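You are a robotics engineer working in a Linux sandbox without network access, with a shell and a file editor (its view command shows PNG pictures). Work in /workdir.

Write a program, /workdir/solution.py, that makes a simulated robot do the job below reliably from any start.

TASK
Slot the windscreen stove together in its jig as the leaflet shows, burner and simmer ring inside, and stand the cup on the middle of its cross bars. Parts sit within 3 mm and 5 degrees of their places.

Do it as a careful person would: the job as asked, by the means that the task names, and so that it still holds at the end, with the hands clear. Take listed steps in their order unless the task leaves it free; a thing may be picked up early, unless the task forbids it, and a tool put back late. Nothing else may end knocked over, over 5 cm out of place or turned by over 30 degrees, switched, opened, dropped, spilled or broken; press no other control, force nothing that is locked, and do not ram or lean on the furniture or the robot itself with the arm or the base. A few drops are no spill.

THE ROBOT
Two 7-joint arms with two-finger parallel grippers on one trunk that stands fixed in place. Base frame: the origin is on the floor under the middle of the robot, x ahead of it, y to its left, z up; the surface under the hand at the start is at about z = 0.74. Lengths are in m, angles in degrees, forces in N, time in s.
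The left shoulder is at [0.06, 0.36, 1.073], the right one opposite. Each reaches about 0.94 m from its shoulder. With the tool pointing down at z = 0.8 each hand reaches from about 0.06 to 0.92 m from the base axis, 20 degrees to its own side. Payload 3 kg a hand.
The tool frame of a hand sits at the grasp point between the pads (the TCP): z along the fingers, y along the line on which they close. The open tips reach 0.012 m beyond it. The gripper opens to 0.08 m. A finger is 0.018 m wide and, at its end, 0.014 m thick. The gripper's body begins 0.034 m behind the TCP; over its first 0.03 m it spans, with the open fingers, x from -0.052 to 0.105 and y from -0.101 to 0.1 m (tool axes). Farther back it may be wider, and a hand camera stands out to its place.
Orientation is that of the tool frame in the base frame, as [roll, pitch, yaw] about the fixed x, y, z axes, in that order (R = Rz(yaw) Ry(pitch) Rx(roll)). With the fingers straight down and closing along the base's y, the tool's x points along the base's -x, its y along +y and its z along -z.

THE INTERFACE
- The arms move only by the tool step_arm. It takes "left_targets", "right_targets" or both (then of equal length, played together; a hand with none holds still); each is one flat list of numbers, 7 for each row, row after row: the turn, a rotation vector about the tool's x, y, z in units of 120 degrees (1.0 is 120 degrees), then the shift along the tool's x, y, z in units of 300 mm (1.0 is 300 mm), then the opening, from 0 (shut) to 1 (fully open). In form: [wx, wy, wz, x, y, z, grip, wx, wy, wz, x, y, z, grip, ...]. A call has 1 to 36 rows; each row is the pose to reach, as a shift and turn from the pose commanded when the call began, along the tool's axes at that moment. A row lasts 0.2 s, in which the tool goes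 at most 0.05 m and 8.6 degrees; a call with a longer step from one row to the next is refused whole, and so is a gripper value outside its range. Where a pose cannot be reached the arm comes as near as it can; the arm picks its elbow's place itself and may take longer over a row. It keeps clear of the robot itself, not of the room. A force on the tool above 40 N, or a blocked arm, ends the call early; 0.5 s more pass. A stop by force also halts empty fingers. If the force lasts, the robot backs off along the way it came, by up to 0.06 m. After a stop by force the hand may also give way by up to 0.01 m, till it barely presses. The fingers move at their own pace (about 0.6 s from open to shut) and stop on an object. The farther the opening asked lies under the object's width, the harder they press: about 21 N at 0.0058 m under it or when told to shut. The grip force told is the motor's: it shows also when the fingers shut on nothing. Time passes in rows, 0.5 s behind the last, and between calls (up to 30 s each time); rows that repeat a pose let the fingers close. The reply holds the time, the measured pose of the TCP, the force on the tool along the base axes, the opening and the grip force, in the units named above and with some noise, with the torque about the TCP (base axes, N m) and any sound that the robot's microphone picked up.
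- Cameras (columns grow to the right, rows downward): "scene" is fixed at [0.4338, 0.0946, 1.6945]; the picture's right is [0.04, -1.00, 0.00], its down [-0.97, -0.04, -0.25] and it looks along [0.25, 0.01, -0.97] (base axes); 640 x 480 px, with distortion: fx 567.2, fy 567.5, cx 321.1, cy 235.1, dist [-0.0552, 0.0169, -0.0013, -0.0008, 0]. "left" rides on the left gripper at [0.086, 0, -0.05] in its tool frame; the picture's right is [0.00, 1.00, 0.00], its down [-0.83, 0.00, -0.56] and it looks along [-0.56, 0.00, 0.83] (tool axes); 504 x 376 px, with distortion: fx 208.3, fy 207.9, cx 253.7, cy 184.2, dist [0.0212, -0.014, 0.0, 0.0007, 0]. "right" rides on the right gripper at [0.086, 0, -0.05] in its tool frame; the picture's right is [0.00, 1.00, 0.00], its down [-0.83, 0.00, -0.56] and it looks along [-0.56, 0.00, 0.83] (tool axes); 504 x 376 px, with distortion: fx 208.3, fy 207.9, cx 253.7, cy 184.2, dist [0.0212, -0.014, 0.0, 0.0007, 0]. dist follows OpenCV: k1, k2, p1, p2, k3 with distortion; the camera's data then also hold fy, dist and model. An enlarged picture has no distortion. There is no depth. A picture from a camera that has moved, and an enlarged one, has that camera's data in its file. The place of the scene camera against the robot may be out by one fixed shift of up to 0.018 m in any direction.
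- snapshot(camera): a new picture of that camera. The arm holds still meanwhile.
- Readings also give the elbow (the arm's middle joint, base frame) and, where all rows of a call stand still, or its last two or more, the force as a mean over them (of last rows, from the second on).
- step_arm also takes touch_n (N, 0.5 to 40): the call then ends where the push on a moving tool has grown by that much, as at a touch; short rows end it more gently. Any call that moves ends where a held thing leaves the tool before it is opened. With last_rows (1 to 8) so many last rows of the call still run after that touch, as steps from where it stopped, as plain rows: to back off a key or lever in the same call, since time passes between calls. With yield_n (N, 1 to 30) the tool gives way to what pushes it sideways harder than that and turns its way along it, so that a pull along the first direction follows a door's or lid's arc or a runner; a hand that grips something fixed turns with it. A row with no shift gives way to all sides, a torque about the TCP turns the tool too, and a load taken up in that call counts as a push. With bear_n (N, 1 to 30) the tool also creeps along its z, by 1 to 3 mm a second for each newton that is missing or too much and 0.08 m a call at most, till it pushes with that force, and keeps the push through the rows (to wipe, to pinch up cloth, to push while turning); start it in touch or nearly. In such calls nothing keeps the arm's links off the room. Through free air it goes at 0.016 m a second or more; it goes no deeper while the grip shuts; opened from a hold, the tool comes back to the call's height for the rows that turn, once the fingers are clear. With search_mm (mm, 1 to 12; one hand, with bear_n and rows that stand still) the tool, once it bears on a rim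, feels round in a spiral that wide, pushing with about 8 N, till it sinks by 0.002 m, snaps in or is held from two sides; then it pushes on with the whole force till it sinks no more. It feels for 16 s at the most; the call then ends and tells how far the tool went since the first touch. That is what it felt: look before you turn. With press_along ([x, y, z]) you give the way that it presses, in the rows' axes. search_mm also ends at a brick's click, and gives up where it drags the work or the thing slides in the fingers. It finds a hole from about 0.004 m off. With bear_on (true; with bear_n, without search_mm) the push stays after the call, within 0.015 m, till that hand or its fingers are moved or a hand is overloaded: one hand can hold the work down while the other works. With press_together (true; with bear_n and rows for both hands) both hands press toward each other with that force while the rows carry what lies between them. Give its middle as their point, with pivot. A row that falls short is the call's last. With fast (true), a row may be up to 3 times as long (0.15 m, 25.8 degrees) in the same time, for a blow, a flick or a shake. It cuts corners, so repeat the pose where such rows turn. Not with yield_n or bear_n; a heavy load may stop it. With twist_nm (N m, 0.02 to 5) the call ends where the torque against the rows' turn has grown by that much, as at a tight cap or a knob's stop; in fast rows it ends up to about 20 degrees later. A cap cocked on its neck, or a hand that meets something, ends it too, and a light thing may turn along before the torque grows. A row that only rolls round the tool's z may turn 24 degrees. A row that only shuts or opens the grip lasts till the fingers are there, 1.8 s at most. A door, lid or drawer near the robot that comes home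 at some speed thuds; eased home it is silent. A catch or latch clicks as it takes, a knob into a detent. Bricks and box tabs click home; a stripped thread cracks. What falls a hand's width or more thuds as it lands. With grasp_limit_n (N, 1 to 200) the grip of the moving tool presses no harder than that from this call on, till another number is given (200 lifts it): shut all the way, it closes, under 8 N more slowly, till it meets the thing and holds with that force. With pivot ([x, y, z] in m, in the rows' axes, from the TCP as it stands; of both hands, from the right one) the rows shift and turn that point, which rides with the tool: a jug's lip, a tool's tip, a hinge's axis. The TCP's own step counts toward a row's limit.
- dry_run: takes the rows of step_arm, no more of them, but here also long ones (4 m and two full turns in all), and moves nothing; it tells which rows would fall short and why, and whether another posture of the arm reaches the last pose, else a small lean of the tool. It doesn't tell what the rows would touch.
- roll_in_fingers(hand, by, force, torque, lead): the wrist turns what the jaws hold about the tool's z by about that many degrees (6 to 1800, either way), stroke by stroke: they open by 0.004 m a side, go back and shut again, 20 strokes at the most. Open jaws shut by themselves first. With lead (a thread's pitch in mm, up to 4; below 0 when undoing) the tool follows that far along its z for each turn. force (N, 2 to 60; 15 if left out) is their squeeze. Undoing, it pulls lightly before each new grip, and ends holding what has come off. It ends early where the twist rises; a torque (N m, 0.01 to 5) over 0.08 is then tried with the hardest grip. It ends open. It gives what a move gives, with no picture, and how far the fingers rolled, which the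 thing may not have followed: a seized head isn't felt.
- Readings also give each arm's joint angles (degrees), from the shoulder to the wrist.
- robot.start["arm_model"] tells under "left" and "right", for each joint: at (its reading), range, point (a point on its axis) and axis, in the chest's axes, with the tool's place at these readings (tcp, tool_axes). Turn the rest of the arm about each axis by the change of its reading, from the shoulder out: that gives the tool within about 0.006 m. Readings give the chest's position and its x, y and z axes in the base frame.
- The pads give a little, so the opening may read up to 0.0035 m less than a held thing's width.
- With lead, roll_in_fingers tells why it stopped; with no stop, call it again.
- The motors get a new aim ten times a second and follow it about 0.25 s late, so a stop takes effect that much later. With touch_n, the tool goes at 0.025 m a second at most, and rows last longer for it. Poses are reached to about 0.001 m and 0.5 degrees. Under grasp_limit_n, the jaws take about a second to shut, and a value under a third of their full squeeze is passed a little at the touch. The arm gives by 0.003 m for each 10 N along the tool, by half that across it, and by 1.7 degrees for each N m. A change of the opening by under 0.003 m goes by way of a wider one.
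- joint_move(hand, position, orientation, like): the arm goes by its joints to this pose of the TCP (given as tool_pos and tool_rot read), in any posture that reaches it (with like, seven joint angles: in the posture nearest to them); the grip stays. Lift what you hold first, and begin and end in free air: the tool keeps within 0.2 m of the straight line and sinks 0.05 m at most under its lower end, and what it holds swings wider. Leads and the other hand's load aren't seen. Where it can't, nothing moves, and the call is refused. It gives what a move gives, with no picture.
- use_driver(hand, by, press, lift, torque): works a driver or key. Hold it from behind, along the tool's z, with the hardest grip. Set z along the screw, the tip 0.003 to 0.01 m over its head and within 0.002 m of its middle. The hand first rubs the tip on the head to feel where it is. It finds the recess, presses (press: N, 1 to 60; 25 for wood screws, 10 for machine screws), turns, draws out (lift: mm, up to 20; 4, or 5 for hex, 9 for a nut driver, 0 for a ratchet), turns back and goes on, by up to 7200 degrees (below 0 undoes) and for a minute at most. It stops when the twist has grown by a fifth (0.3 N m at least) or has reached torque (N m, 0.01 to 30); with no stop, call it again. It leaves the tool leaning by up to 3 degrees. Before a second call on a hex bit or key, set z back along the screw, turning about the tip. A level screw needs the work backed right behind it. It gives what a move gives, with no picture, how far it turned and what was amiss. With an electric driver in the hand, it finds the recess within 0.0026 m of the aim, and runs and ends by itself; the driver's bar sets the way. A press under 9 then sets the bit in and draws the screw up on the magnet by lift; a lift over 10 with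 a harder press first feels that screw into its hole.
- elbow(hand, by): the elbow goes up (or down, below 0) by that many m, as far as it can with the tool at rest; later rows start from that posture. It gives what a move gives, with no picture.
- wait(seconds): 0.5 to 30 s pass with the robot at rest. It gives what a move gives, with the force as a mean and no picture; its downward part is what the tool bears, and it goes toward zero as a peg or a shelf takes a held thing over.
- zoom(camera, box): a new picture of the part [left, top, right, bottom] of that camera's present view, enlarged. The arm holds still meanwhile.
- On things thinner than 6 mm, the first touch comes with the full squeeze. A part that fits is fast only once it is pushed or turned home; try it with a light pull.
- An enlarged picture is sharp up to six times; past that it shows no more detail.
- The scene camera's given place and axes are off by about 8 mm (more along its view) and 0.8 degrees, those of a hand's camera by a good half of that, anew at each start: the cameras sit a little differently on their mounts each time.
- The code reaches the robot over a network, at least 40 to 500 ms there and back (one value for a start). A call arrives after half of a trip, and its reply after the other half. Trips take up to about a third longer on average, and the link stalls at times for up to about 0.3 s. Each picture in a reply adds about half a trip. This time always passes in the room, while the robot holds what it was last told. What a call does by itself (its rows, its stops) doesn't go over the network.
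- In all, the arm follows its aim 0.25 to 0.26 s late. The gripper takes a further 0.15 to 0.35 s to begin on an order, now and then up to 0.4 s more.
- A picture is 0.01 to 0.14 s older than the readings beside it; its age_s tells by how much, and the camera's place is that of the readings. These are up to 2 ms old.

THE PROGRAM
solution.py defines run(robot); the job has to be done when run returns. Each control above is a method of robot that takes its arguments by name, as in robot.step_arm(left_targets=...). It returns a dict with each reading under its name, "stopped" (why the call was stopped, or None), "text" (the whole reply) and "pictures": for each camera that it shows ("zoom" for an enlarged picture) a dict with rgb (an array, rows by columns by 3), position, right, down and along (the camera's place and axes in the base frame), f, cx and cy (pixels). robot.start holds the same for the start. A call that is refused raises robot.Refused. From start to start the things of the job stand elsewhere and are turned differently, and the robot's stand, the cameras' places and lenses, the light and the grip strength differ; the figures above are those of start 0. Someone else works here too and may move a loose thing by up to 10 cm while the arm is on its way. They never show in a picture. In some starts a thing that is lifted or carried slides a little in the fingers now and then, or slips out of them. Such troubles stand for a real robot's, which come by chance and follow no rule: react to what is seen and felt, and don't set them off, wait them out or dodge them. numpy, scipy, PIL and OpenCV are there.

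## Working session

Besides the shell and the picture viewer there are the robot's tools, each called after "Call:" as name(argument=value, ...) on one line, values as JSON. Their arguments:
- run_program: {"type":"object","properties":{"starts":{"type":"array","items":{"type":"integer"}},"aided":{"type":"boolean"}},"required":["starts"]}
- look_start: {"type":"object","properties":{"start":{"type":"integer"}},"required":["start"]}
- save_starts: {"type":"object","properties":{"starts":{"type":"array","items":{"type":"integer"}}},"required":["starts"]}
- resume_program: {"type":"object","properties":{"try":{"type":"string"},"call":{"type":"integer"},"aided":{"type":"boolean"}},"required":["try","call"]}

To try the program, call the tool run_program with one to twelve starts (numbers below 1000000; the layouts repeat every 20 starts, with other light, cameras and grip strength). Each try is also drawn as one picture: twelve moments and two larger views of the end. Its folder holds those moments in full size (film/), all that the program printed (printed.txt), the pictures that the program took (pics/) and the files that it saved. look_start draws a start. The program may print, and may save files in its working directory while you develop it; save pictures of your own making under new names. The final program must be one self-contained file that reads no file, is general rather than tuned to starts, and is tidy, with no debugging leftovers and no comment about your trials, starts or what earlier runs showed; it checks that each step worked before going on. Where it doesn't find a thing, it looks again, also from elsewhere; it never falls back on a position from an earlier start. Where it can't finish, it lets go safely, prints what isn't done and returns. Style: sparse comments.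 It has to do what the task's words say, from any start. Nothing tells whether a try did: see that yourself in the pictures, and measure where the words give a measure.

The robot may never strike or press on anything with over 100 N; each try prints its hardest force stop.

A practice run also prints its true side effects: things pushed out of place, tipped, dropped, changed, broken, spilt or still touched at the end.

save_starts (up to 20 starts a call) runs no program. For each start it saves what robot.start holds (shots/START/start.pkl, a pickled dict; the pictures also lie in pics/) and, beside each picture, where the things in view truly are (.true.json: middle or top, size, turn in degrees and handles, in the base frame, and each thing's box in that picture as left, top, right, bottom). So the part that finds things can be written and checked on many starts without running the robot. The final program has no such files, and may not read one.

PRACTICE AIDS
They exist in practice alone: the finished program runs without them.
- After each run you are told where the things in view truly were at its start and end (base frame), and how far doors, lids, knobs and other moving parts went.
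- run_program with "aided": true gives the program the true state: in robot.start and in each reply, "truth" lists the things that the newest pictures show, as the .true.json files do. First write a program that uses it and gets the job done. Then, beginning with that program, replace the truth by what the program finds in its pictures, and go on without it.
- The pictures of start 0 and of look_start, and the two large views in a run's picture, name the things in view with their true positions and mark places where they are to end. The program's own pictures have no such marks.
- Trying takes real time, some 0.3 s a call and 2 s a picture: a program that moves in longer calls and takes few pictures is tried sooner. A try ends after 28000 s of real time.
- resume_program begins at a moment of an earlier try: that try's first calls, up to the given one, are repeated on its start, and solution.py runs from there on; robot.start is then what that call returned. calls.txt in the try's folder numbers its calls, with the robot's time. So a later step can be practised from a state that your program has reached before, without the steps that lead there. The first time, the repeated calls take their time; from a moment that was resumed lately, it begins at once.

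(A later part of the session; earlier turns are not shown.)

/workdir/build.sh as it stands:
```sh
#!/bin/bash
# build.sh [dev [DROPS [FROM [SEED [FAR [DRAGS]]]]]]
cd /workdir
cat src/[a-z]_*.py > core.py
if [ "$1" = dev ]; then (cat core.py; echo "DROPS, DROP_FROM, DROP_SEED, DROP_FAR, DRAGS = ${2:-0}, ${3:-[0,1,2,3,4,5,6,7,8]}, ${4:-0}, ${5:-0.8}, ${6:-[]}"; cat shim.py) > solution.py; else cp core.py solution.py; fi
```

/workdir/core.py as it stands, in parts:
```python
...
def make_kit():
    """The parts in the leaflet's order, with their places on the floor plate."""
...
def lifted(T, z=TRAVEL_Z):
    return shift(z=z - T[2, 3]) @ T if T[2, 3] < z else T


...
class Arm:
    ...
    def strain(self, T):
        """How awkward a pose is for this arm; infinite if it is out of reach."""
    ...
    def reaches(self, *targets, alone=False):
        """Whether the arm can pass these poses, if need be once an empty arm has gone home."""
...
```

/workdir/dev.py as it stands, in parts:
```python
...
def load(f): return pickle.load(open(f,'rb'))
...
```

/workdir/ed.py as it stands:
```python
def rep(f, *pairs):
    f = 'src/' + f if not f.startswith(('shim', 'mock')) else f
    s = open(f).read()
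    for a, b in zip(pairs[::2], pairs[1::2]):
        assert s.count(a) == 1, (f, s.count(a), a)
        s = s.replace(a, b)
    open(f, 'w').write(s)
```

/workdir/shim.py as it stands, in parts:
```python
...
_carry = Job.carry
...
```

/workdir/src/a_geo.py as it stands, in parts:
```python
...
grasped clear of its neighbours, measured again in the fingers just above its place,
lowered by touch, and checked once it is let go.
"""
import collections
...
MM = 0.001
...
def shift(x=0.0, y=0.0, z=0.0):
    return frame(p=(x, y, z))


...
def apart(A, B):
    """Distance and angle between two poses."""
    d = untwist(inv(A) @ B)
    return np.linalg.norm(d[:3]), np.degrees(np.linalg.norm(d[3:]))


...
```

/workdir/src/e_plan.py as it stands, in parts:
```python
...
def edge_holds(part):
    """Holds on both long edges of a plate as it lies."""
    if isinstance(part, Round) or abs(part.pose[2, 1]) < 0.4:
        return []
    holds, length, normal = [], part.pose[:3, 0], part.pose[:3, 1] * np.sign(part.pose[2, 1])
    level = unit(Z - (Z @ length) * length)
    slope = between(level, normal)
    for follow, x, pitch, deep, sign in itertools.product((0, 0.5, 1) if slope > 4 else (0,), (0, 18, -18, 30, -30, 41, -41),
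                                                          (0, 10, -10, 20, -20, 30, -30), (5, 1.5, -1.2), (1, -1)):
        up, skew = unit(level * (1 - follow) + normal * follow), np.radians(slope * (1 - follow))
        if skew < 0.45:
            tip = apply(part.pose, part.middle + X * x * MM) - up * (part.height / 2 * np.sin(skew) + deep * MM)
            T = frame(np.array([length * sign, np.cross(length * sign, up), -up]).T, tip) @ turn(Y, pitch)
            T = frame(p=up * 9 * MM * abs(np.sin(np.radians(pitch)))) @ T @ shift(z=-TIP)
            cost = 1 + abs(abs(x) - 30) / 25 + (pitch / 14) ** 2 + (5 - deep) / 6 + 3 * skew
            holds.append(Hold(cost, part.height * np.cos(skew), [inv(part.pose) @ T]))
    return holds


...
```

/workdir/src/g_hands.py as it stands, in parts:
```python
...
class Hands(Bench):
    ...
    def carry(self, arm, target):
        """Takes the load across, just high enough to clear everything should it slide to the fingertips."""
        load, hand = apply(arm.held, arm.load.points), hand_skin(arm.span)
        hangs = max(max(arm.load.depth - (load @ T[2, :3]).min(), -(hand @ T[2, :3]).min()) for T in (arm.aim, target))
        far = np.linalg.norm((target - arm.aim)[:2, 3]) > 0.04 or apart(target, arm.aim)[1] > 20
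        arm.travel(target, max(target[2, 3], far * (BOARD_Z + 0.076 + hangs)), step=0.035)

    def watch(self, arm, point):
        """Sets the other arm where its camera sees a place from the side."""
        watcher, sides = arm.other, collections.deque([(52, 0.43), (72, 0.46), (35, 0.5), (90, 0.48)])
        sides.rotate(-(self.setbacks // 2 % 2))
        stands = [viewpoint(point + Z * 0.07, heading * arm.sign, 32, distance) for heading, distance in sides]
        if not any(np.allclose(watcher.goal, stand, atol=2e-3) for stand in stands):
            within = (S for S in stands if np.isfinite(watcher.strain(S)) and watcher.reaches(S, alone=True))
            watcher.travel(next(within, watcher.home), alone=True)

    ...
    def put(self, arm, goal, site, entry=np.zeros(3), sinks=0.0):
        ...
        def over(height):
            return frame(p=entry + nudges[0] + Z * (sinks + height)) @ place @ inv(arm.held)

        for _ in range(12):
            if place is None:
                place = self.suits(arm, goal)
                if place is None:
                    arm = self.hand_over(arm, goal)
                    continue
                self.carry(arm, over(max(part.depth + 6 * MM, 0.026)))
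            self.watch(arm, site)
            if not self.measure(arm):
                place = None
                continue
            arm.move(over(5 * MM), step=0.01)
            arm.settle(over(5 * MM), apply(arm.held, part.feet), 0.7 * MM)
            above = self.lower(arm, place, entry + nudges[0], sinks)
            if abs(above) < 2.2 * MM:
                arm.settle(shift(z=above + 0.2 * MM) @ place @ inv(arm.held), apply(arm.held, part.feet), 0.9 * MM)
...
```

```bash
cd /workdir && cat src/f_scene.py src/h_job.py && cat shim.py lg.sh ed.py
```

```text
# ---------------------------------------------------------------- finding things

class Bench:
    """What is known of the board and the parts, and the ways to find it out."""
    SEEN, NEAR, WIDE = 0.52, 0.035, 0.15

    def __init__(self, robot):
        self.link = Link(robot)
        self.arms = left, right = Arm(self.link, 'left'), Arm(self.link, 'right')
        left.other, right.other = right, left
        self.kit = make_kit()
        self.board, self.setbacks, self.chance = None, 0, np.random.default_rng(0)
        self.overviews = [View(picture) for picture in robot.start['pictures'].values()]

    def parts(self, *without):
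        return [(p.solids, p.pose) for p in self.kit if p.pose is not None and p not in without]

    def screens(self, *without):
        """What may hide a part."""
        return [([BOARD] + RACK_BLOCKS + JIG, self.board), (FLOOR, self.board)] + self.parts(*without)

    @property
    def backdrop(self):
        return [([LEAFLET] + BACK_ROW, self.board)]

    def obstacles(self, *without):
        return [([TABLE], self.board)] + self.backdrop + self.screens(*without)

    def surveys(self):
        """Ever more wide pictures of the table: first from where the cameras are."""
        def pictures():
            scene = self.link.call('snapshot', camera='scene')['pictures']['scene']
            return [arm.snapshot() for arm in self.arms] + [View(scene)]

        yield pictures()
        for x, y, heading in ((0.5, 0.2, 0), (0.35, 0.25, 0), (0.6, 0.4, -70), (0.45, 0.25, 60)):
            for arm in self.arms:
                arm.travel(tool((x, y * arm.sign, TRAVEL_Z + 0.12), heading * arm.sign, -10))
            yield pictures()

    def find_board(self):
        first = [View(self.link.robot.start['pictures'][arm.side]) for arm in self.arms]
        for views in itertools.chain([first], self.surveys()):
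            self.board, match = match_board(views[:2])
            if match > 0.4 and self.calibrate():
                for part in self.kit:
                    if isinstance(part, Plate):
                        part.pose = self.board @ part.rack
                        part.whereabouts = part.centre
                return
        raise Trouble('the jig was not found')

    def calibrate(self):
        """Finds the board's pose and the mounts of both hand cameras from views all round the jig."""
        fits, spread, others = [], (9, 9, 4, 1, 1, 2.5), self.parts()
        for arm in self.arms:
            for heading, elevation, distance in ((35, 40, 0.25), (-10, 58, 0.25), (-95, 44, 0.25), (-50, 32, 0.42)):
                centre = self.board[:3, 3]
                stand = viewpoint(centre, heading * arm.sign, elevation, distance)
                if np.isfinite(arm.strain(stand)):
                    arm.travel(stand)
                    fit = Fit([arm.look(centre, 0.085)], FLOOR + JIG, self.board, spread, others=others)
                    if fit.score > self.SEEN and not any(f.score > self.SEEN for f in fits):
                        self.board, spread = shift(*fit.T[:2, 3], BOARD_Z) @ turn(Z, bearing(fit.T[:3, 0])), (5, 5, 4, 1, 1, 1)
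                    fits.append(fit)
        views = [fit.views[0] for fit in fits]
        board, mounts = self.board, {arm: arm.mount for arm in self.arms}
        scale = np.array([[20, 20, 3, 0.03, 0.03, 5]] + [[3, 3, 3, 0.4, 0.4, 0.4]] * 2) * MM_DEG

        def poses(x):
            B, *M = (twist(v) for v in x.reshape(3, 6) * scale)
            return board @ B, {arm: mounts[arm] @ m for arm, m in zip(self.arms, M)}

        def residuals(x):
            B, M = poses(x)
            return np.concatenate([x] + [W @ untwist(seen @ inv(view.tool @ M[view.arm]) @ B) for view, seen, W in found])

        for last in (False, True):
            noise = np.diag((np.array([0.1, 0.1, 0.1, 0.05, 0.05, 0.05]) * MM_DEG) ** 2)
            found = [(fit.views[0], inv(fit.T) @ fit.views[0].T, np.linalg.inv(np.linalg.cholesky(fit.covariance + noise)))
                     for fit in fits if fit.score > self.SEEN]
            if any(sum(view.arm is arm for view, _, _ in found) < 3 for arm in self.arms):
                return False
            self.board, fitted = poses(least_squares(residuals, np.zeros(18), loss='cauchy', f_scale=3).x)
            for view in views:
                view.T = view.tool @ fitted[view.arm]
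            if not last:
                fits = [Fit([view], FLOOR + JIG, self.board, (2, 2, 2, 0.6, 0.6, 0.6), others=others) for view in views]
        for arm in self.arms:
            arm.mount = fitted[arm]
        return True

    def follow_board(self):
        """Should the board have been pushed, finds it anew and moves what is known to be on it along."""
        views = [arm.look(self.board[:3, 3], 0.25) for arm in self.arms]
        fit = Fit(views, [BOARD] + JIG + FLOOR, self.board, (14, 14, 1, 0.1, 0.1, 4), others=self.parts() + self.backdrop)
        if fit.score > self.SEEN and np.any(np.greater(apart(fit.T, self.board), (2.5 * MM, 1.2))):
            self.board, before = fit.T, self.board
            for part in self.kit:
                if part.pose is not None and np.all(np.abs(apply(inv(before), part.centre))[:2] < BOARD.hi[:2]):
                    part.pose = self.board @ inv(before) @ part.pose
            self.calibrate()

    def sightings(self, part, view):
        """Places at which patches of its colour suggest a round part, each with a cost."""
        foot, found = BOARD_Z - BOARD_THICK / 2, []
        level = foot + part.paint[:, 2].mean()
        for middle, area in sorted(view.blobs(part.colour), key=lambda blob: -blob[1])[:25]:
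            centre = spot = view.on_plane(middle, level)
            x, y, _ = apply(inv(self.board), spot)
            if not -0.5 < x < 0.28 or abs(y) > 0.7:
                continue
            for _ in range(3):
                uv, weights = painted(part, shift(*centre[:2], foot), view)
                if len(uv) < 5:
                    break
                centre = centre + spot - view.on_plane(np.average(uv, 0, weights), level)
            else:
                depth = (centre - view.eye) @ view.T[:3, 2]
                expected = weights.sum() * 7e-4 * view.f.prod() * np.linalg.norm(centre - view.eye) / depth ** 3
                ratio = np.log(area / expected)
                if -2.5 < ratio < 1.2:
                    taken = any(np.linalg.norm(T[:2, 3] - centre[:2]) < 0.035 for _, T in self.parts(part))
                    cost = abs(ratio) + 2 * (x > 0.18) + 1.5 * taken
                    found.append((cost, np.r_[centre[:2], foot] + part.middle))
        return found

    def has_room(self, part, T):
        """Whether a part at T is neither sunk into the board or table nor just another part seen again."""
        for other in self.kit:
            if other is not part and other.pose is not None and type(other) is type(part):
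                crossed = isinstance(part, Plate) and abs(T[:3, 1] @ other.pose[:3, 1]) < 0.7
                if np.linalg.norm(other.centre - apply(T, part.middle)) < 8 * MM and not crossed:
                    return False
        return gap(apply(T, part.points[::4]), [([BOARD, TABLE], self.board)]) > -4 * MM

    def guesses(self, part):
        """Places to search for a part, with their radii: where it was, where its colour shows, and all over the table."""
        if part.pose is not None:
            yield part.centre, self.NEAR
        known, tried = part.whereabouts is not None, []
        last = np.r_[(part.whereabouts if known else self.board[:3, 3])[:2], BOARD_Z]
        grid = apply(self.board, [(x, y, 0) for x in (-0.27, -0.1, 0.07) for y in np.linspace(-0.51, 0.51, 7)])
        places = [last] * 2 * known + sorted(grid, key=lambda place: np.linalg.norm(place - last))
        surveys = itertools.chain([self.overviews] * (not known), self.surveys()) if isinstance(part, Round) else ()
        for place, views in itertools.zip_longest(places, surveys, fillvalue=()):
            found, fresh = [s for view in views for s in self.sightings(part, view)], 0
            for _, centre in sorted(found, key=lambda s: s[0] + known * np.linalg.norm(s[1] - last) / 0.15):
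                if fresh < 2 and all(np.linalg.norm(centre - old) > 0.025 for old in tried):
                    fresh += 1
                    tried.append(centre)
                    yield centre, self.NEAR
            yield place, self.WIDE

    def stands(self, part, centre, radius, expected):
        """An arm and those of its poses that show a place well from different sides."""
        wide, screens = radius > self.NEAR, self.screens(part)
        P = centre + np.r_[circle(12), circle(24) * 2] * radius * 0.35 + Z * 5 * MM
        if expected:
            P = apply(expected[0], part.points[::len(part.points) // 60] * 0.9 + part.middle * 0.1)
        best = (np.inf, None, [])
        for arm in self.arms:
            options = []
            for heading, elevation in itertools.product(range(-100, 101, 20), (34, 46, 58, 70)):
                stand = viewpoint(centre, heading, elevation, max(0.25, 2.6 * radius))
                cost = 0.5 * arm.strain(stand) + abs(elevation - (60 if wide else 46)) / 40 + abs(heading) / 200
                cost += 8 * np.linalg.norm(centre - arm.shoulder) + self.chance.random() * (wide or self.setbacks > 0)
                if np.isfinite(cost):
                    eye = (stand @ arm.mount)[:3, 3]
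                    cost += 5 * (1 - unhidden(P, eye, screens).mean())
                    if expected and isinstance(part, Plate):
                        cost += 2 * (1 - abs(unit(eye - centre) @ expected[0][:3, 1]))
                    options.append((cost, heading, stand))
            for some in itertools.combinations(options, 2 + wide):
                cost = sum(o[0] for o in some) + sum(abs(b[1] - a[1] - 80) / 30 for a, b in zip(some, some[1:]))
                if cost / len(some) < best[0]:
                    order = 1 if apart(some[0][2], arm.aim)[1] < apart(some[-1][2], arm.aim)[1] else -1
                    best = (cost / len(some), arm, [o[2] for o in some[::order]])
        return best[1:]

    def study(self, part, centre, radius, expected=()):
        """The part's pose, if a look from several sides shows it at an expected pose or within the radius of a place."""
        arm, stands = self.stands(part, centre, radius, expected)
        views, others, plate = [], self.screens(part), isinstance(part, Plate)
        for stand in stands:
            with contextlib.suppress(Trouble):
                arm.travel(stand)
            views.append(arm.look(centre, max(part.reach + 0.024, 1.1 * radius)))
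        if not views:
            return None

        def fits(starts, sigma):
            for T in starts:
                fit = Fit(views, part.solids, T, sigma, T @ shift(*part.middle), others)
                if fit.score > self.SEEN and shows(part, fit.T, views, others) and self.has_room(part, fit.T):
                    yield fit

        found = list(fits(expected, (3, 1.2, 1, 2.5, 1, 1) if plate else (3, 3, 2, 4, 4, 0)))
        if all(fit.score < part.sure for fit in found):
            backdrop = self.backdrop if plate or radius > self.NEAR else []
            starts = search(part, scatter(part, centre, radius), views, others, backdrop)
            found += fits(starts + [T @ part.flip for T in starts], (2, 2, 2, 3, 3, 2 * plate))
        return max(found, key=lambda fit: fit.merit).T if found else None

    def find(self, part, patience=None):
        """Looks for a part in at most that many places. Tells whether it was found."""
        for k, (centre, radius) in enumerate(itertools.islice(self.guesses(part), patience)):
            T = self.study(part, centre, radius, [part.pose] if k == 0 and part.pose is not None else [])
            if T is not None and radius > self.NEAR:
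                T = self.study(part, apply(T, part.middle), self.NEAR, [T, T @ part.flip])
            if T is not None:
                part.pose = T
                part.whereabouts = part.centre
                return True
        return False


# ---------------------------------------------------------------- the job

class Job(Hands):
    MOST_SETBACKS = 14

    def locate(self, part):
        if not self.find(part):
            raise Trouble(f'the {part.name} was not found')

    def seated(self, part, within=3 * MM):
        goal = self.board @ part.goal
        off, lean = part.change(part.pose, goal)
        square = isinstance(part, Round) or abs(part.pose[:3, 0] @ goal[:3, 1]) < 0.06
        return off < within and lean < 4.5 and square

    def inspect(self, part):
        """Whether a part that was just let go sits in its place."""
        sigma = (1.5, 1.5, 1.5, 2.5, 2.5, 0 if isinstance(part, Round) else 1)
        views = self.both_views(part, part.pose)
        fit = Fit(views, part.solids, part.pose, sigma, part.pose @ shift(*part.middle), self.screens(part))
        if fit.score > self.SEEN:
            part.pose = fit.T
        return fit.score > self.SEEN and self.seated(part, 2.3 * MM)

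    def target(self, part):
        """The part's goal, and the shift at which it meets the tops of the parts that take it."""
        goal = self.board @ part.goal
        tops = [apply(p.pose, Z * p.height) - apply(self.board @ p.goal, Z * p.height) for p in part.rests_on]
        entry = np.mean(tops, 0) * [1, 1, 0] if tops and part.sinks else np.zeros(3)
        return (frame(p=entry) @ goal, np.zeros(3)) if isinstance(part, Round) else (goal, entry)

    def stations(self, part, goal, *without):
        things = self.obstacles(part, *without)
        return at_rest(part.pose, things, OPEN_TO_TAKE, part), at_rest(goal, things, OPEN_TO_LEAVE, part)

    def choose(self, part, goal):
        """The best grasp that takes a part to a goal, if need be by way of the other hand."""
        take, put = self.stations(part, goal)
        grasp = self.first_in_reach(plan(top_holds(part), self.arms, take, put), part.pose, goal, back=APPROACH)
        if grasp:
            return grasp
        grasps = []
        for arm in self.arms:
            for grasp in itertools.islice(plan(top_holds(part) + side_holds(part) + edge_holds(part), [arm], take), 6):
                onward = passing(arm, part, grasp.tools[0], grasp.span, put)
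                if onward:
                    grasps.append(grasp._replace(cost=grasp.cost + onward.cost / 2))
        return self.first_in_reach(iter(sorted(grasps, key=lambda g: g.cost)), part.pose, back=APPROACH)

    def in_the_way(self, part, goal):
        """A loose round part without which this one would be much easier to take, if there is one."""
        def cost(*without):
            grasp = next(plan(top_holds(part), self.arms, *self.stations(part, goal, *without)), None)
            return grasp.cost if grasp else np.inf

        loose = [p for p in self.kit if isinstance(p, Round) and p is not part and p.pose is not None and not p.placed]
        near = [p for p in loose if min(np.linalg.norm(p.centre - P) for P in (part.centre, goal[:3, 3])) < 0.17]
        now = cost() if near else 0
        return next((p for p in near if now > 6 and cost(p) < now - 2), None)

    def set_aside(self, part):
        self.locate(part)
        for spot in self.free_spots(part)[:4]:
            grasp = self.choose(part, spot)
            if grasp:
                self.pick(part, grasp)
                self.put(grasp.arm, spot, spot[:3, 3])
                return
        self.drag(part)

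    def fetch(self, part, goal):
        """Takes a part up, first making room for the fingers if there is none. Tells which arm has it."""
        other = self.in_the_way(part, goal)
        if other:
            self.set_aside(other)
            self.locate(part)
        for _ in range(4):
            normal = part.pose[:3, 1]
            if isinstance(part, Plate) and abs(normal[2]) < 0.08 and part.pose[2, 2] > 0.9:
                # A plate leans in its slot; held at that lean it would wedge there.
                part.pose = turned_about(part.pose[:3, 3], swing(normal, unit(normal * [1, 1, 0]))) @ part.pose
            grasp = self.choose(part, goal) if part.misses < 3 else None
            if grasp:
                self.pick(part, grasp)
                return grasp.arm
            part.misses = 0
            self.drag(part)
            self.locate(part)
        raise Trouble(f'there is no way to take the {part.name}')

    def build_in(self, part):
        goal, entry = self.target(part)
        arm = next((arm for arm in self.arms if arm.load), None)
        if arm is None:
            self.locate(part)
            if self.seated(part, 2.6 * MM):
                part.placed = True
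                return
            arm = self.fetch(part, goal)
        arm = self.put(arm, goal, self.board[:3, 3], entry, part.sinks)
        self.watch(arm, self.board[:3, 3])
        if not self.inspect(part):
            raise Trouble(f'the {part.name} does not sit in its place')
        part.placed = True

    def clear_hands(self, keep=None):
        """Empties the hands of all but the part to keep, and takes the empty ones away."""
        for arm in self.arms:
            if arm.load and arm.width < 0.4 * MM:
                part, arm.load, here = arm.load, None, arm.pose[:3, 3]
                back = (part.whereabouts - here) * [1, 1, 0]
                part.whereabouts = here + unit(back) * min(np.linalg.norm(back), 0.04)
        for arm in sorted(self.arms, key=lambda arm: arm.load is not None):
            if arm.load and not (arm.load is keep and arm.holding):
                self.lay_down(arm)
            if arm.load is None:
                arm.withdraw()

    def recover(self, part, tries):
        """Gets back to a known state after a setback with a part."""
        self.clear_hands(keep=part if tries % 2 else None)
        if any(arm.load for arm in self.arms):
            return
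        self.follow_board()
        fallen = [p for p in self.kit if p.pose is None and p.whereabouts is not None]
        for p in fallen:
            self.locate(p)
        if fallen or tries > 1:
            for p in reversed(self.kit):
                covered = any(q.placed and p in q.rests_on for q in self.kit)
                loose = isinstance(p, Round) and p.pose is not None and p not in [part] + fallen
                if (p.placed or loose) and not covered and self.find(p, 3):
                    p.placed = p.placed and self.seated(p)

    def work(self):
        self.find_board()
        if self.board[1, 3] < 0:
            first, second = self.kit[4:6]
            first.goal, second.goal = second.goal, first.goal
        for part in reversed(self.kit[1:]):
            if isinstance(part, Round):
                self.find(part, 8)
        failed, tries = None, collections.Counter()
        while not all(part.placed for part in self.kit):
            try:
                if failed:
                    self.recover(failed, tries[failed])
                part = failed = next(part for part in self.kit if not part.placed)
                self.build_in(part)
                failed = None
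            except Trouble:
                self.setbacks += 1
                tries[failed] += 1
                if self.setbacks > self.MOST_SETBACKS:
                    raise


def run(robot):
    job = Job(robot)
    try:
        job.work()
    except Trouble as trouble:
        print(f'Stopped because {trouble}. Not in place:', ', '.join(p.name for p in job.kit if not p.placed))
    finally:
        try:
            job.clear_hands()
        except Trouble as trouble:
            print(f'The hands may not be clear: {trouble}.')


# ================================================================ dev shim
import pickle, time, traceback, sys, os, zlib
np.set_printoptions(precision=2, suppress=True, linewidth=220)
_LOG = open('log.txt', 'w'); _S = dict(n=0, fit=0, job=None, depth=0, t0=time.time(), search=0, drops={})
def log(*a):
    print(f"[{_S['n']:3d}]" + ' ' * _S['depth'], *a, file=_LOG, flush=True)
def _f(v): return '[' + ' '.join(f'{x:.1f}' for x in v) + ']'
def _rel(T):
    j = _S['job']; B = j.board if j and j.board is not None else np.eye(4)
    return _f(untwist(inv(B) @ T) / MM_DEG)
def _relp(p):
    return _f(apply(inv(_S['job'].board), p) / MM)
_call = Link.call
def _call2(self, name, **kw):
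    r = _call(self, name, **kw); _S['n'] += 1
    if 'bear_n' in kw: log('BEAR', r['text'][:300].replace('\n', ' | '))
    if name == 'step_arm':
        side = 'left' if 'left_targets' in kw else 'right'
        opts = {k: v for k, v in kw.items() if 'targets' not in k}
        if r['stopped'] or (opts and np.linalg.norm(r[side + '_ft_force']) > 2.5) or 'sound' in r['text'] or 'short' in r['text']:
            extra = [l for l in r['text'].split('\n') if not any(l.startswith(p) for p in ('left_', 'right_', 'chest', 't:', 'left joints', 'right joints'))]
            extra = [e.replace('the force on the tool changed by as much as was asked; the commanded pose now lies on the row\'s line, as far along as the tool got', 'touch') for e in extra]
            log(name, side, len(kw[side + '_targets']) // 7, opts, 'F', r[side + '_ft_force'], 'w', r[side + '_width'], 't', r['t'], extra)
    if name == 'dry_run' and 'short' in r['text']: log('dry', r['text'][:250])
    if 'truth' in r:
        for t in r['truth']:
            if 'tilt' in t and _S['n'] == 1: _S.setdefault('seen', set()).add((t['name'], tuple(t['centre']), t['tilt']))
            if 'tilt' in t and any(k in t['name'] for k in ('burner', 'ring', 'wall', 'bar', 'cup', 'floor')) and _S['n'] > 1:
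                key = (t['name'], tuple(t['centre']), t['tilt'])
                if key not in _S.setdefault('seen', set()):
                    _S['seen'].add(key); log('   TRUTH', t['name'], _relp(t['centre']) if _S['job'].board is not None else t['centre'], t['tilt'], t['yaw'])
    return r
Link.call = _call2
def _dump(views):
    return [dict(rgb=v.rgb, T=v.T, f=v.f, c=v.c, dist=v.dist, tool=getattr(v, 'tool', None), side=getattr(getattr(v, 'arm', None), 'side', None),
                 hands=[([(b.lo, b.hi) for b in s], T) for s, T in v.hands]) for v in views]
_fit = Fit.__init__
def _fit2(self, views, solids, start, sigma, about=None, others=()):
    _fit(self, views, solids, start, sigma, about, others)
    if sys._getframe(1).f_code.co_name == 'both_views': return
    q = sys._getframe(1).f_code.co_qualname
    _S['fit'] += 1; k = _S['fit']; who = q.split('.')[1 if '.' in q else 0]
    ims = []; per = []
    for v in views:
        im = cv2.resize(v.rgb[..., ::-1], None, fx=1.5, fy=1.5, interpolation=cv2.INTER_CUBIC)
        im = (255 * (im / 255.) ** 0.75).astype(np.uint8)
        for view, uv, normal, J, W in self.linearise():
            if view is v:
                G = v.profiles(uv, normal, 4)
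                pk = G[:, 1:-1] * (G[:, 1:-1] >= G[:, :-2]) * (G[:, 1:-1] > G[:, 2:])
                good = pk[:, 5:10].max(1) > self.FAINT; per.append(f'{(good * W).sum() / max(W.sum(), 1e-9):.2f}/{len(W)}')
                for p, g in zip(uv, good):
                    cv2.circle(im, tuple(np.round((p * 1.5 + .25) * 16).astype(int)), 14, (0, 255, 0) if g else (0, 0, 255), -1, cv2.LINE_AA, 4)
        cv2.putText(im, f'{k} {who} {self.score:.2f}', (3, 16), 0, 0.6, (0, 255, 255), 2); ims.append(im)
    cv2.imwrite(f'f{k:03d}.jpg', np.hstack(ims), [cv2.IMWRITE_JPEG_QUALITY, 80])
    j = _S['job']; part = next((i for i, p in enumerate(j.kit) if p.solids is solids), None)
    if _S.get('views') is not views:
        _S['views'] = views
        pickle.dump(dict(views=_dump(views), start=start, sigma=sigma, about=about, T=self.T, who=who, board=j.board,
                         part=part, poses=[p.pose for p in j.kit]), open(f'f{k:03d}.pkl', 'wb'))
    if who != 'calibrate' or self.score < 0.65:
        log(f'fit{k} {who} {self.score:.2f} m{self.merit:.0f}', *per, 'd', _f(self.x * self.sigma / MM_DEG), 'mid',
            _rel(self.T @ shift(*j.kit[part].middle)) if part is not None else _rel(self.T))
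Fit.__init__ = _fit2
_search = search
def search(part, pool, views, things, backdrop=()):
    t = time.process_time(); r = _search(part, pool, views, things, backdrop); j = _S['job']; _S['search'] += 1
    pickle.dump(dict(views=_dump(views), board=j.board, part=j.kit.index(part), poses=[p.pose for p in j.kit], centre=pool[:, :3, 3].mean(0), n=len(pool), found=r),
                open(f"s{_S['search']:03d}.pkl", 'wb'))
    log('search', _S['search'], part.name, len(pool), f'{time.process_time() - t:.1f}s')
    return r
def _wrap(cls, name, show=None, enter=True, args=None):
    f = getattr(cls, name)
    def g(self, *a, **k):
        if enter: log(name, *[x.name for x in a if isinstance(x, Part)], *(args(self, *a) if args else ()), 't', self.link.readings['t'], 'real', round(time.time() - _S['t0']))
        _S['depth'] += enter
        try: r = f(self, *a, **k)
        except Trouble as e:
            if not hasattr(e, 'told'): e.told = 1; log('TROUBLE', e, [a.width for a in self.arms])
            raise
        finally: _S['depth'] -= enter
        if show: log(name, '->', show(self, r, *a))
        return r
    setattr(cls, name, g)
for _n in ('build_in', 'set_aside', 'recover', 'hand_over', 'drag', 'lay_down'): _wrap(Job, _n)
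_wrap(Job, 'study', lambda s, r, p, *a: r is not None and _rel(r @ shift(*p.middle)), args=lambda s, p, c, r, e=(): (_relp(c), r, len(e)))
_wrap(Job, 'calibrate', lambda s, r: (r, _f(untwist(s.board) / MM_DEG)), False)
def _grasp(g, p, pose):
    T = g.tools[0]; W = pose @ T
    return f"{g.arm.side} h{g.arm.coordinates(W)[0][5]:.0f} lean {between(-Z, W[:3, 2]):.0f} span {g.span / MM:.0f} n{len(g.tools)} tip {_f((apply(T, [0, 0, TIP]) - Z * p.height) / MM)} z {_f(T[:3, 2])} cost {g.cost:.1f}"
_wrap(Job, 'choose', lambda s, g, p, goal, *a: g and _grasp(g, p, p.pose), False)
_wrap(Job, 'lower', lambda s, r, arm, place, *a: f'gap {r / MM:.2f} off {_f(untwist(inv(place) @ arm.pose @ arm.held) / MM_DEG)}', False)
_wrap(Job, 'grip', lambda s, r, arm, *a: f'{arm.side} width {arm.width / MM:.1f} of {arm.span / MM:.1f}', False)
_wrap(Job, 'suits', lambda s, r, arm, *a: r is not None, False)
_settle = Arm.settle
def _settle2(self, target, *a, **k):
    n = _S['n']; _settle(self, target, *a, **k)
    if _S['n'] - n > 1: log('settle', _S['n'] - n, _f(untwist(inv(target) @ self.pose) / MM_DEG))
Arm.settle = _settle2
_init = Job.__init__
def _init2(self, robot):
    _S['job'] = self; _init(self, robot)
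    rng = np.random.default_rng(zlib.crc32(repr((robot.start['left_tool_pos'], DROP_SEED)).encode()))
    _S['drops'] = {self.kit[k].name: rng.uniform(0, 1) for k in rng.choice(DROP_FROM, DROPS, replace=False)}
    log('drops', _S['drops'])
    for k in DRAGS: self.kit[k].misses = 3
Job.__init__ = _init2
_home = Arm.go_home
def _home2(self):
    n = _S['n']; _home(self)
    if _S['n'] > n: log('home', self.side, self.reading('joint angles'))
Arm.go_home = _home2
_carry = Job.carry
def _carry2(self, arm, target):
    share = _S['drops'].pop(arm.load.name, None)
    if share is None: return _carry(self, arm, target)
    level = max(target[2, 3], BOARD_Z + 0.076 + 0.03 + arm.load.height)
    stops = [lifted(arm.aim, level), lifted(target, level)]
    arm.make_room(stops); poses = arm.path(stops, 0.035)
    arm.play(poses[:max(2, int(share * DROP_FAR * len(poses)))])
    log('FORCED DROP', arm.load.name, 'at', _rel(arm.pose))
    arm.set_opening(arm.span + 0.012); arm.set_opening(0)
    raise Trouble('forced drop')
Job.carry = _carry2
_recover = Job.recover
def _recover2(self, *a):
    if time.time() - _S['t0'] > 2400: raise RuntimeError('time cap')
    return _recover(self, *a)
Job.recover = _recover2
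_wrap(Job, 'follow_board', lambda s, r: _f(untwist(s.board) / MM_DEG), False)
_run = run
def run(robot):
    try: _run(robot)
    except Exception: log(traceback.format_exc()); print(traceback.format_exc()[-600:])
    j = _S['job']; log('END real', round(time.time() - _S['t0']), 'sim', j.link.readings['t'], 'setbacks', j.setbacks, [p.name for p in j.kit if not p.placed])
#!/bin/bash
# lg.sh run from-pattern lines
awk -v p="$2" '$0~p{f=1} f' runs/$1/log.txt | grep -v -E "fit[0-9]+ study|home |search |\] *study [a-z]|suits|settle" | sed -e 's/ real [0-9]*//' -e 's/  */ /g' | head -${3:-40} | cut -c1-${4:-150}
def rep(f, *pairs):
    f = 'src/' + f if not f.startswith(('shim', 'mock')) else f
    s = open(f).read()
    for a, b in zip(pairs[::2], pairs[1::2]):
        assert s.count(a) == 1, (f, s.count(a), a)
        s = s.replace(a, b)
    open(f, 'w').write(s)
```

```bash
cd /workdir && python3 - <<'EOF'
from ed import rep
rep('e_plan.py', "cost = 1 + abs(abs(x) - 30) / 25 + (pitch / 14) ** 2 + (5 - deep) / 6 + 3 * skew",
    "cost = 1 + abs(abs(x) - 30) / 25 + abs(pitch) / 5 + (5 - deep) / 6 + 6 * skew")
rep('g_hands.py', '''    def watch(self, arm, point):''', '''    def line_up(self, arm, target):
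        """Brings a cross bar beside the stove, turned so that both its ends will pass over the walls."""
        normal = (target @ arm.held)[:3, 1]
        beside = min((shift(*normal * side) @ target for side in (0.07, -0.07)), key=lambda T: apart(arm.aim, T)[0])
        if apart(arm.aim, target)[0] > 0.1 and np.isfinite(arm.strain(beside)) and arm.reaches(lifted(arm.aim), beside):
            self.carry(arm, beside)

    def watch(self, arm, point):''',
'''                self.carry(arm, over(max(part.depth + 6 * MM, 0.026)))
''', '''                clear = over(max(part.depth + 6 * MM, 0.026))
                if part in self.bars:
                    self.line_up(arm, clear)
                self.carry(arm, clear)
''')
rep('f_scene.py', "        self.kit = make_kit()\n", "        self.kit = make_kit()\n        self.end_walls, self.bars = self.kit[4:6], self.kit[6:8]\n")
rep('h_job.py', "first, second = self.kit[4:6]", "first, second = self.end_walls")
rep('a_geo.py', '''lowered by touch, and checked once it is let go.
''', '''lowered by touch, and checked once it is let go. A part that slips, falls or has been moved
is looked for anew and taken up as it lies, if need be by way of the other hand.
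''')
rep('shim.py', '''    if share is None: return _carry(self, arm, target)
''', '''    if share is None: return _carry(self, arm, target)
    if sys._getframe(1).f_code.co_name == 'line_up':
        if share > 0.6:
            _S['drops'][arm.load.name] = (share - 0.6) / 0.4; return _carry(self, arm, target)
        share /= 0.6
''')
EOF
cat mock.py | head -60; ./build.sh && OMP_NUM_THREADS=1 timeout 500 python3 mock.py 3 | tail -30
```

```text
"""Kinematic stand-in for flow tests: python3 mock.py START [event=call ...]"""
import sys, core, time
from core import *
from t13 import setup, load
EV = dict(a.split('=') for a in sys.argv[2:])
class Refused(Exception): pass
class Mock:
    Refused = Refused
    def __init__(s, i):
        s.start = load(f'shots/{i}/start.pkl'); arms, s.board, s.kit = setup(i)
        s.T = {a.side: a.pose for a in arms}; s.w = {a.side: .08 for a in arms}; s.held = {}; s.t = 0; s.n = 0; s.pics = 0; s.grabs = 0
        s.rng = np.random.default_rng(0)
    def reply(s, stopped=None):
        s.n += 1; r = dict(stopped=stopped, text='', t=s.t)
        for h, T in s.T.items():
            r.update({h + '_tool_pos': T[:3, 3] + s.rng.normal(size=3) * 2e-4, h + '_tool_rot': Rot.from_matrix(T[:3, :3]).as_euler('xyz', degrees=True), h + '_width': s.w[h], h + '_ft_force': [0, 0, 0], h + '_gripper_force': 0})
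        return r
    def dry_run(s, **k): return dict(text='every row is in reach')
    def wait(s, seconds): return s.reply()
    def rest(s, p):
        T = levelled(p, p.pose, 0 if isinstance(p, Plate) else .6); x, y, _ = apply(inv(s.board) @ T, p.middle)
        z = BOARD_Z if abs(x) < .14 and abs(y) < .26 else .74
        p.pose = shift(z=z - apply(T, p.points)[:, 2].min()) @ T
    def step_arm(s, touch_n=None, bear_n=None, press_along=None, **k):
        key = next(x for x in k if 'targets' in x); h = key.split('_')[0]; rows = np.array(k[key]).reshape(-1, 7); T0 = last = s.T[h]
        assert 1 <= len(rows) <= 36
        for i, r in enumerate(rows):
            T = T0 @ twist(np.r_[r[3:6] * .3, r[:3] * np.radians(120)]); d, a = apart(last, T); before, last = last, T
            assert d <= .0501 and a <= 8.61 and 0 <= r[6] <= 1, (d, a, r[6])
            s.t += max(.2, d / .025 if touch_n else 0); s.T[h] = T
            P = apply(T, hand_skin(round(s.w[h], 3)))
            if h in s.held: P = np.r_[P, apply(T @ s.held[h][1], s.held[h][0].points)]
            if bear_n:
                p = min(s.kit, key=lambda p: np.linalg.norm(p.centre - before[:3, 3])); p.pose = shift(*(T - before)[:2, 3]) @ p.pose
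                if i == len(rows) - 1: s.rest(p)
                continue
            things = [([BOARD, TABLE, LEAFLET] + BACK_ROW + RACK_BLOCKS, s.board)] + [(p.solids, p.pose) for p in s.kit if not any(p is q[0] for q in s.held.values()) and (h not in s.held or not touch_n)]
            if h in s.held and not touch_n: P = P[:len(hand_skin(round(s.w[h], 3)))]
            o = 'left' if h == 'right' else 'right'
            things.append((HAND_BODY + fingers(s.w[o]), s.T[o]))
            near = [(q, pose) for q, pose in things if min(x.distance(apply(inv(pose), T[:3, 3])) for x in q) < .2]
            g = gap(P, near) if near else 1
            if g < -3e-4 and touch_n and (h not in s.held or g < -1.5e-3): s.T[h] = before if d < 2e-3 else T; return s.reply('touch')
            if g < -1e-3 and not touch_n and r[6] * .08 >= s.w[h] - 1e-3 - (h in s.held): print('   HIT', s.n, h, round(g / MM, 1))
            if h in s.held:
                p, rel, w = s.held[h]
                if o not in s.held or s.held[o][0] is not p: p.pose = T @ rel
                seat = apply(s.board @ p.goal, p.middle) - p.centre
                if touch_n and np.linalg.norm(seat[:2]) < .004 and seat[2] > 3e-4: return s.reply('touch')
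                if r[6] * .08 > w:
                    del s.held[h]; s.w[h] = r[6] * .08
                    if o in s.held and s.held[o][0] is p: continue
                    if np.linalg.norm(p.centre - apply(s.board @ p.goal, p.middle)) < .004: p.pose = shift(z=(s.board @ p.goal)[2, 3] - p.pose[2, 3]) @ p.pose
                    else: s.rest(p)
                elif EV.get('drop') == str(s.grabs) and T[2, 3] > .83 and len(rows) > 4 and i and not touch_n:
                    del s.held[h]; s.w[h] = 0; EV.pop('drop'); xy = eval(EV.get('at', '(-.09,.15)'))
                    R = turn(Z, float(EV.get('yaw', 30))) @ turn(X, float(EV.get('roll', 90 if isinstance(p, Plate) else 0))) @ shift(*-p.middle)
                    z = 0 if abs(xy[0]) < .14 and abs(xy[1]) < .26 else -.012
                    p.pose = s.board @ shift(*xy, z - apply(R, p.points)[:, 2].min()) @ R
                    return s.reply('the held thing left the tool')
['3'] calls 146 pics 75 sim 313 real 33 off [0.4, 0.5, 0.2, 0.2, 0.1, 0.4, 0.3, 0.2, 0.3]
```

```bash
cd /workdir && ./build.sh dev 1 "[6,7]" 5 1.0 && tail -c 300 solution.py
```

```text
se)
_run = run
def run(robot):
    try: _run(robot)
    except Exception: log(traceback.format_exc()); print(traceback.format_exc()[-600:])
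    j = _S['job']; log('END real', round(time.time() - _S['t0']), 'sim', j.link.readings['t'], 'setbacks', j.setbacks, [p.name for p in j.kit if not p.placed])
```

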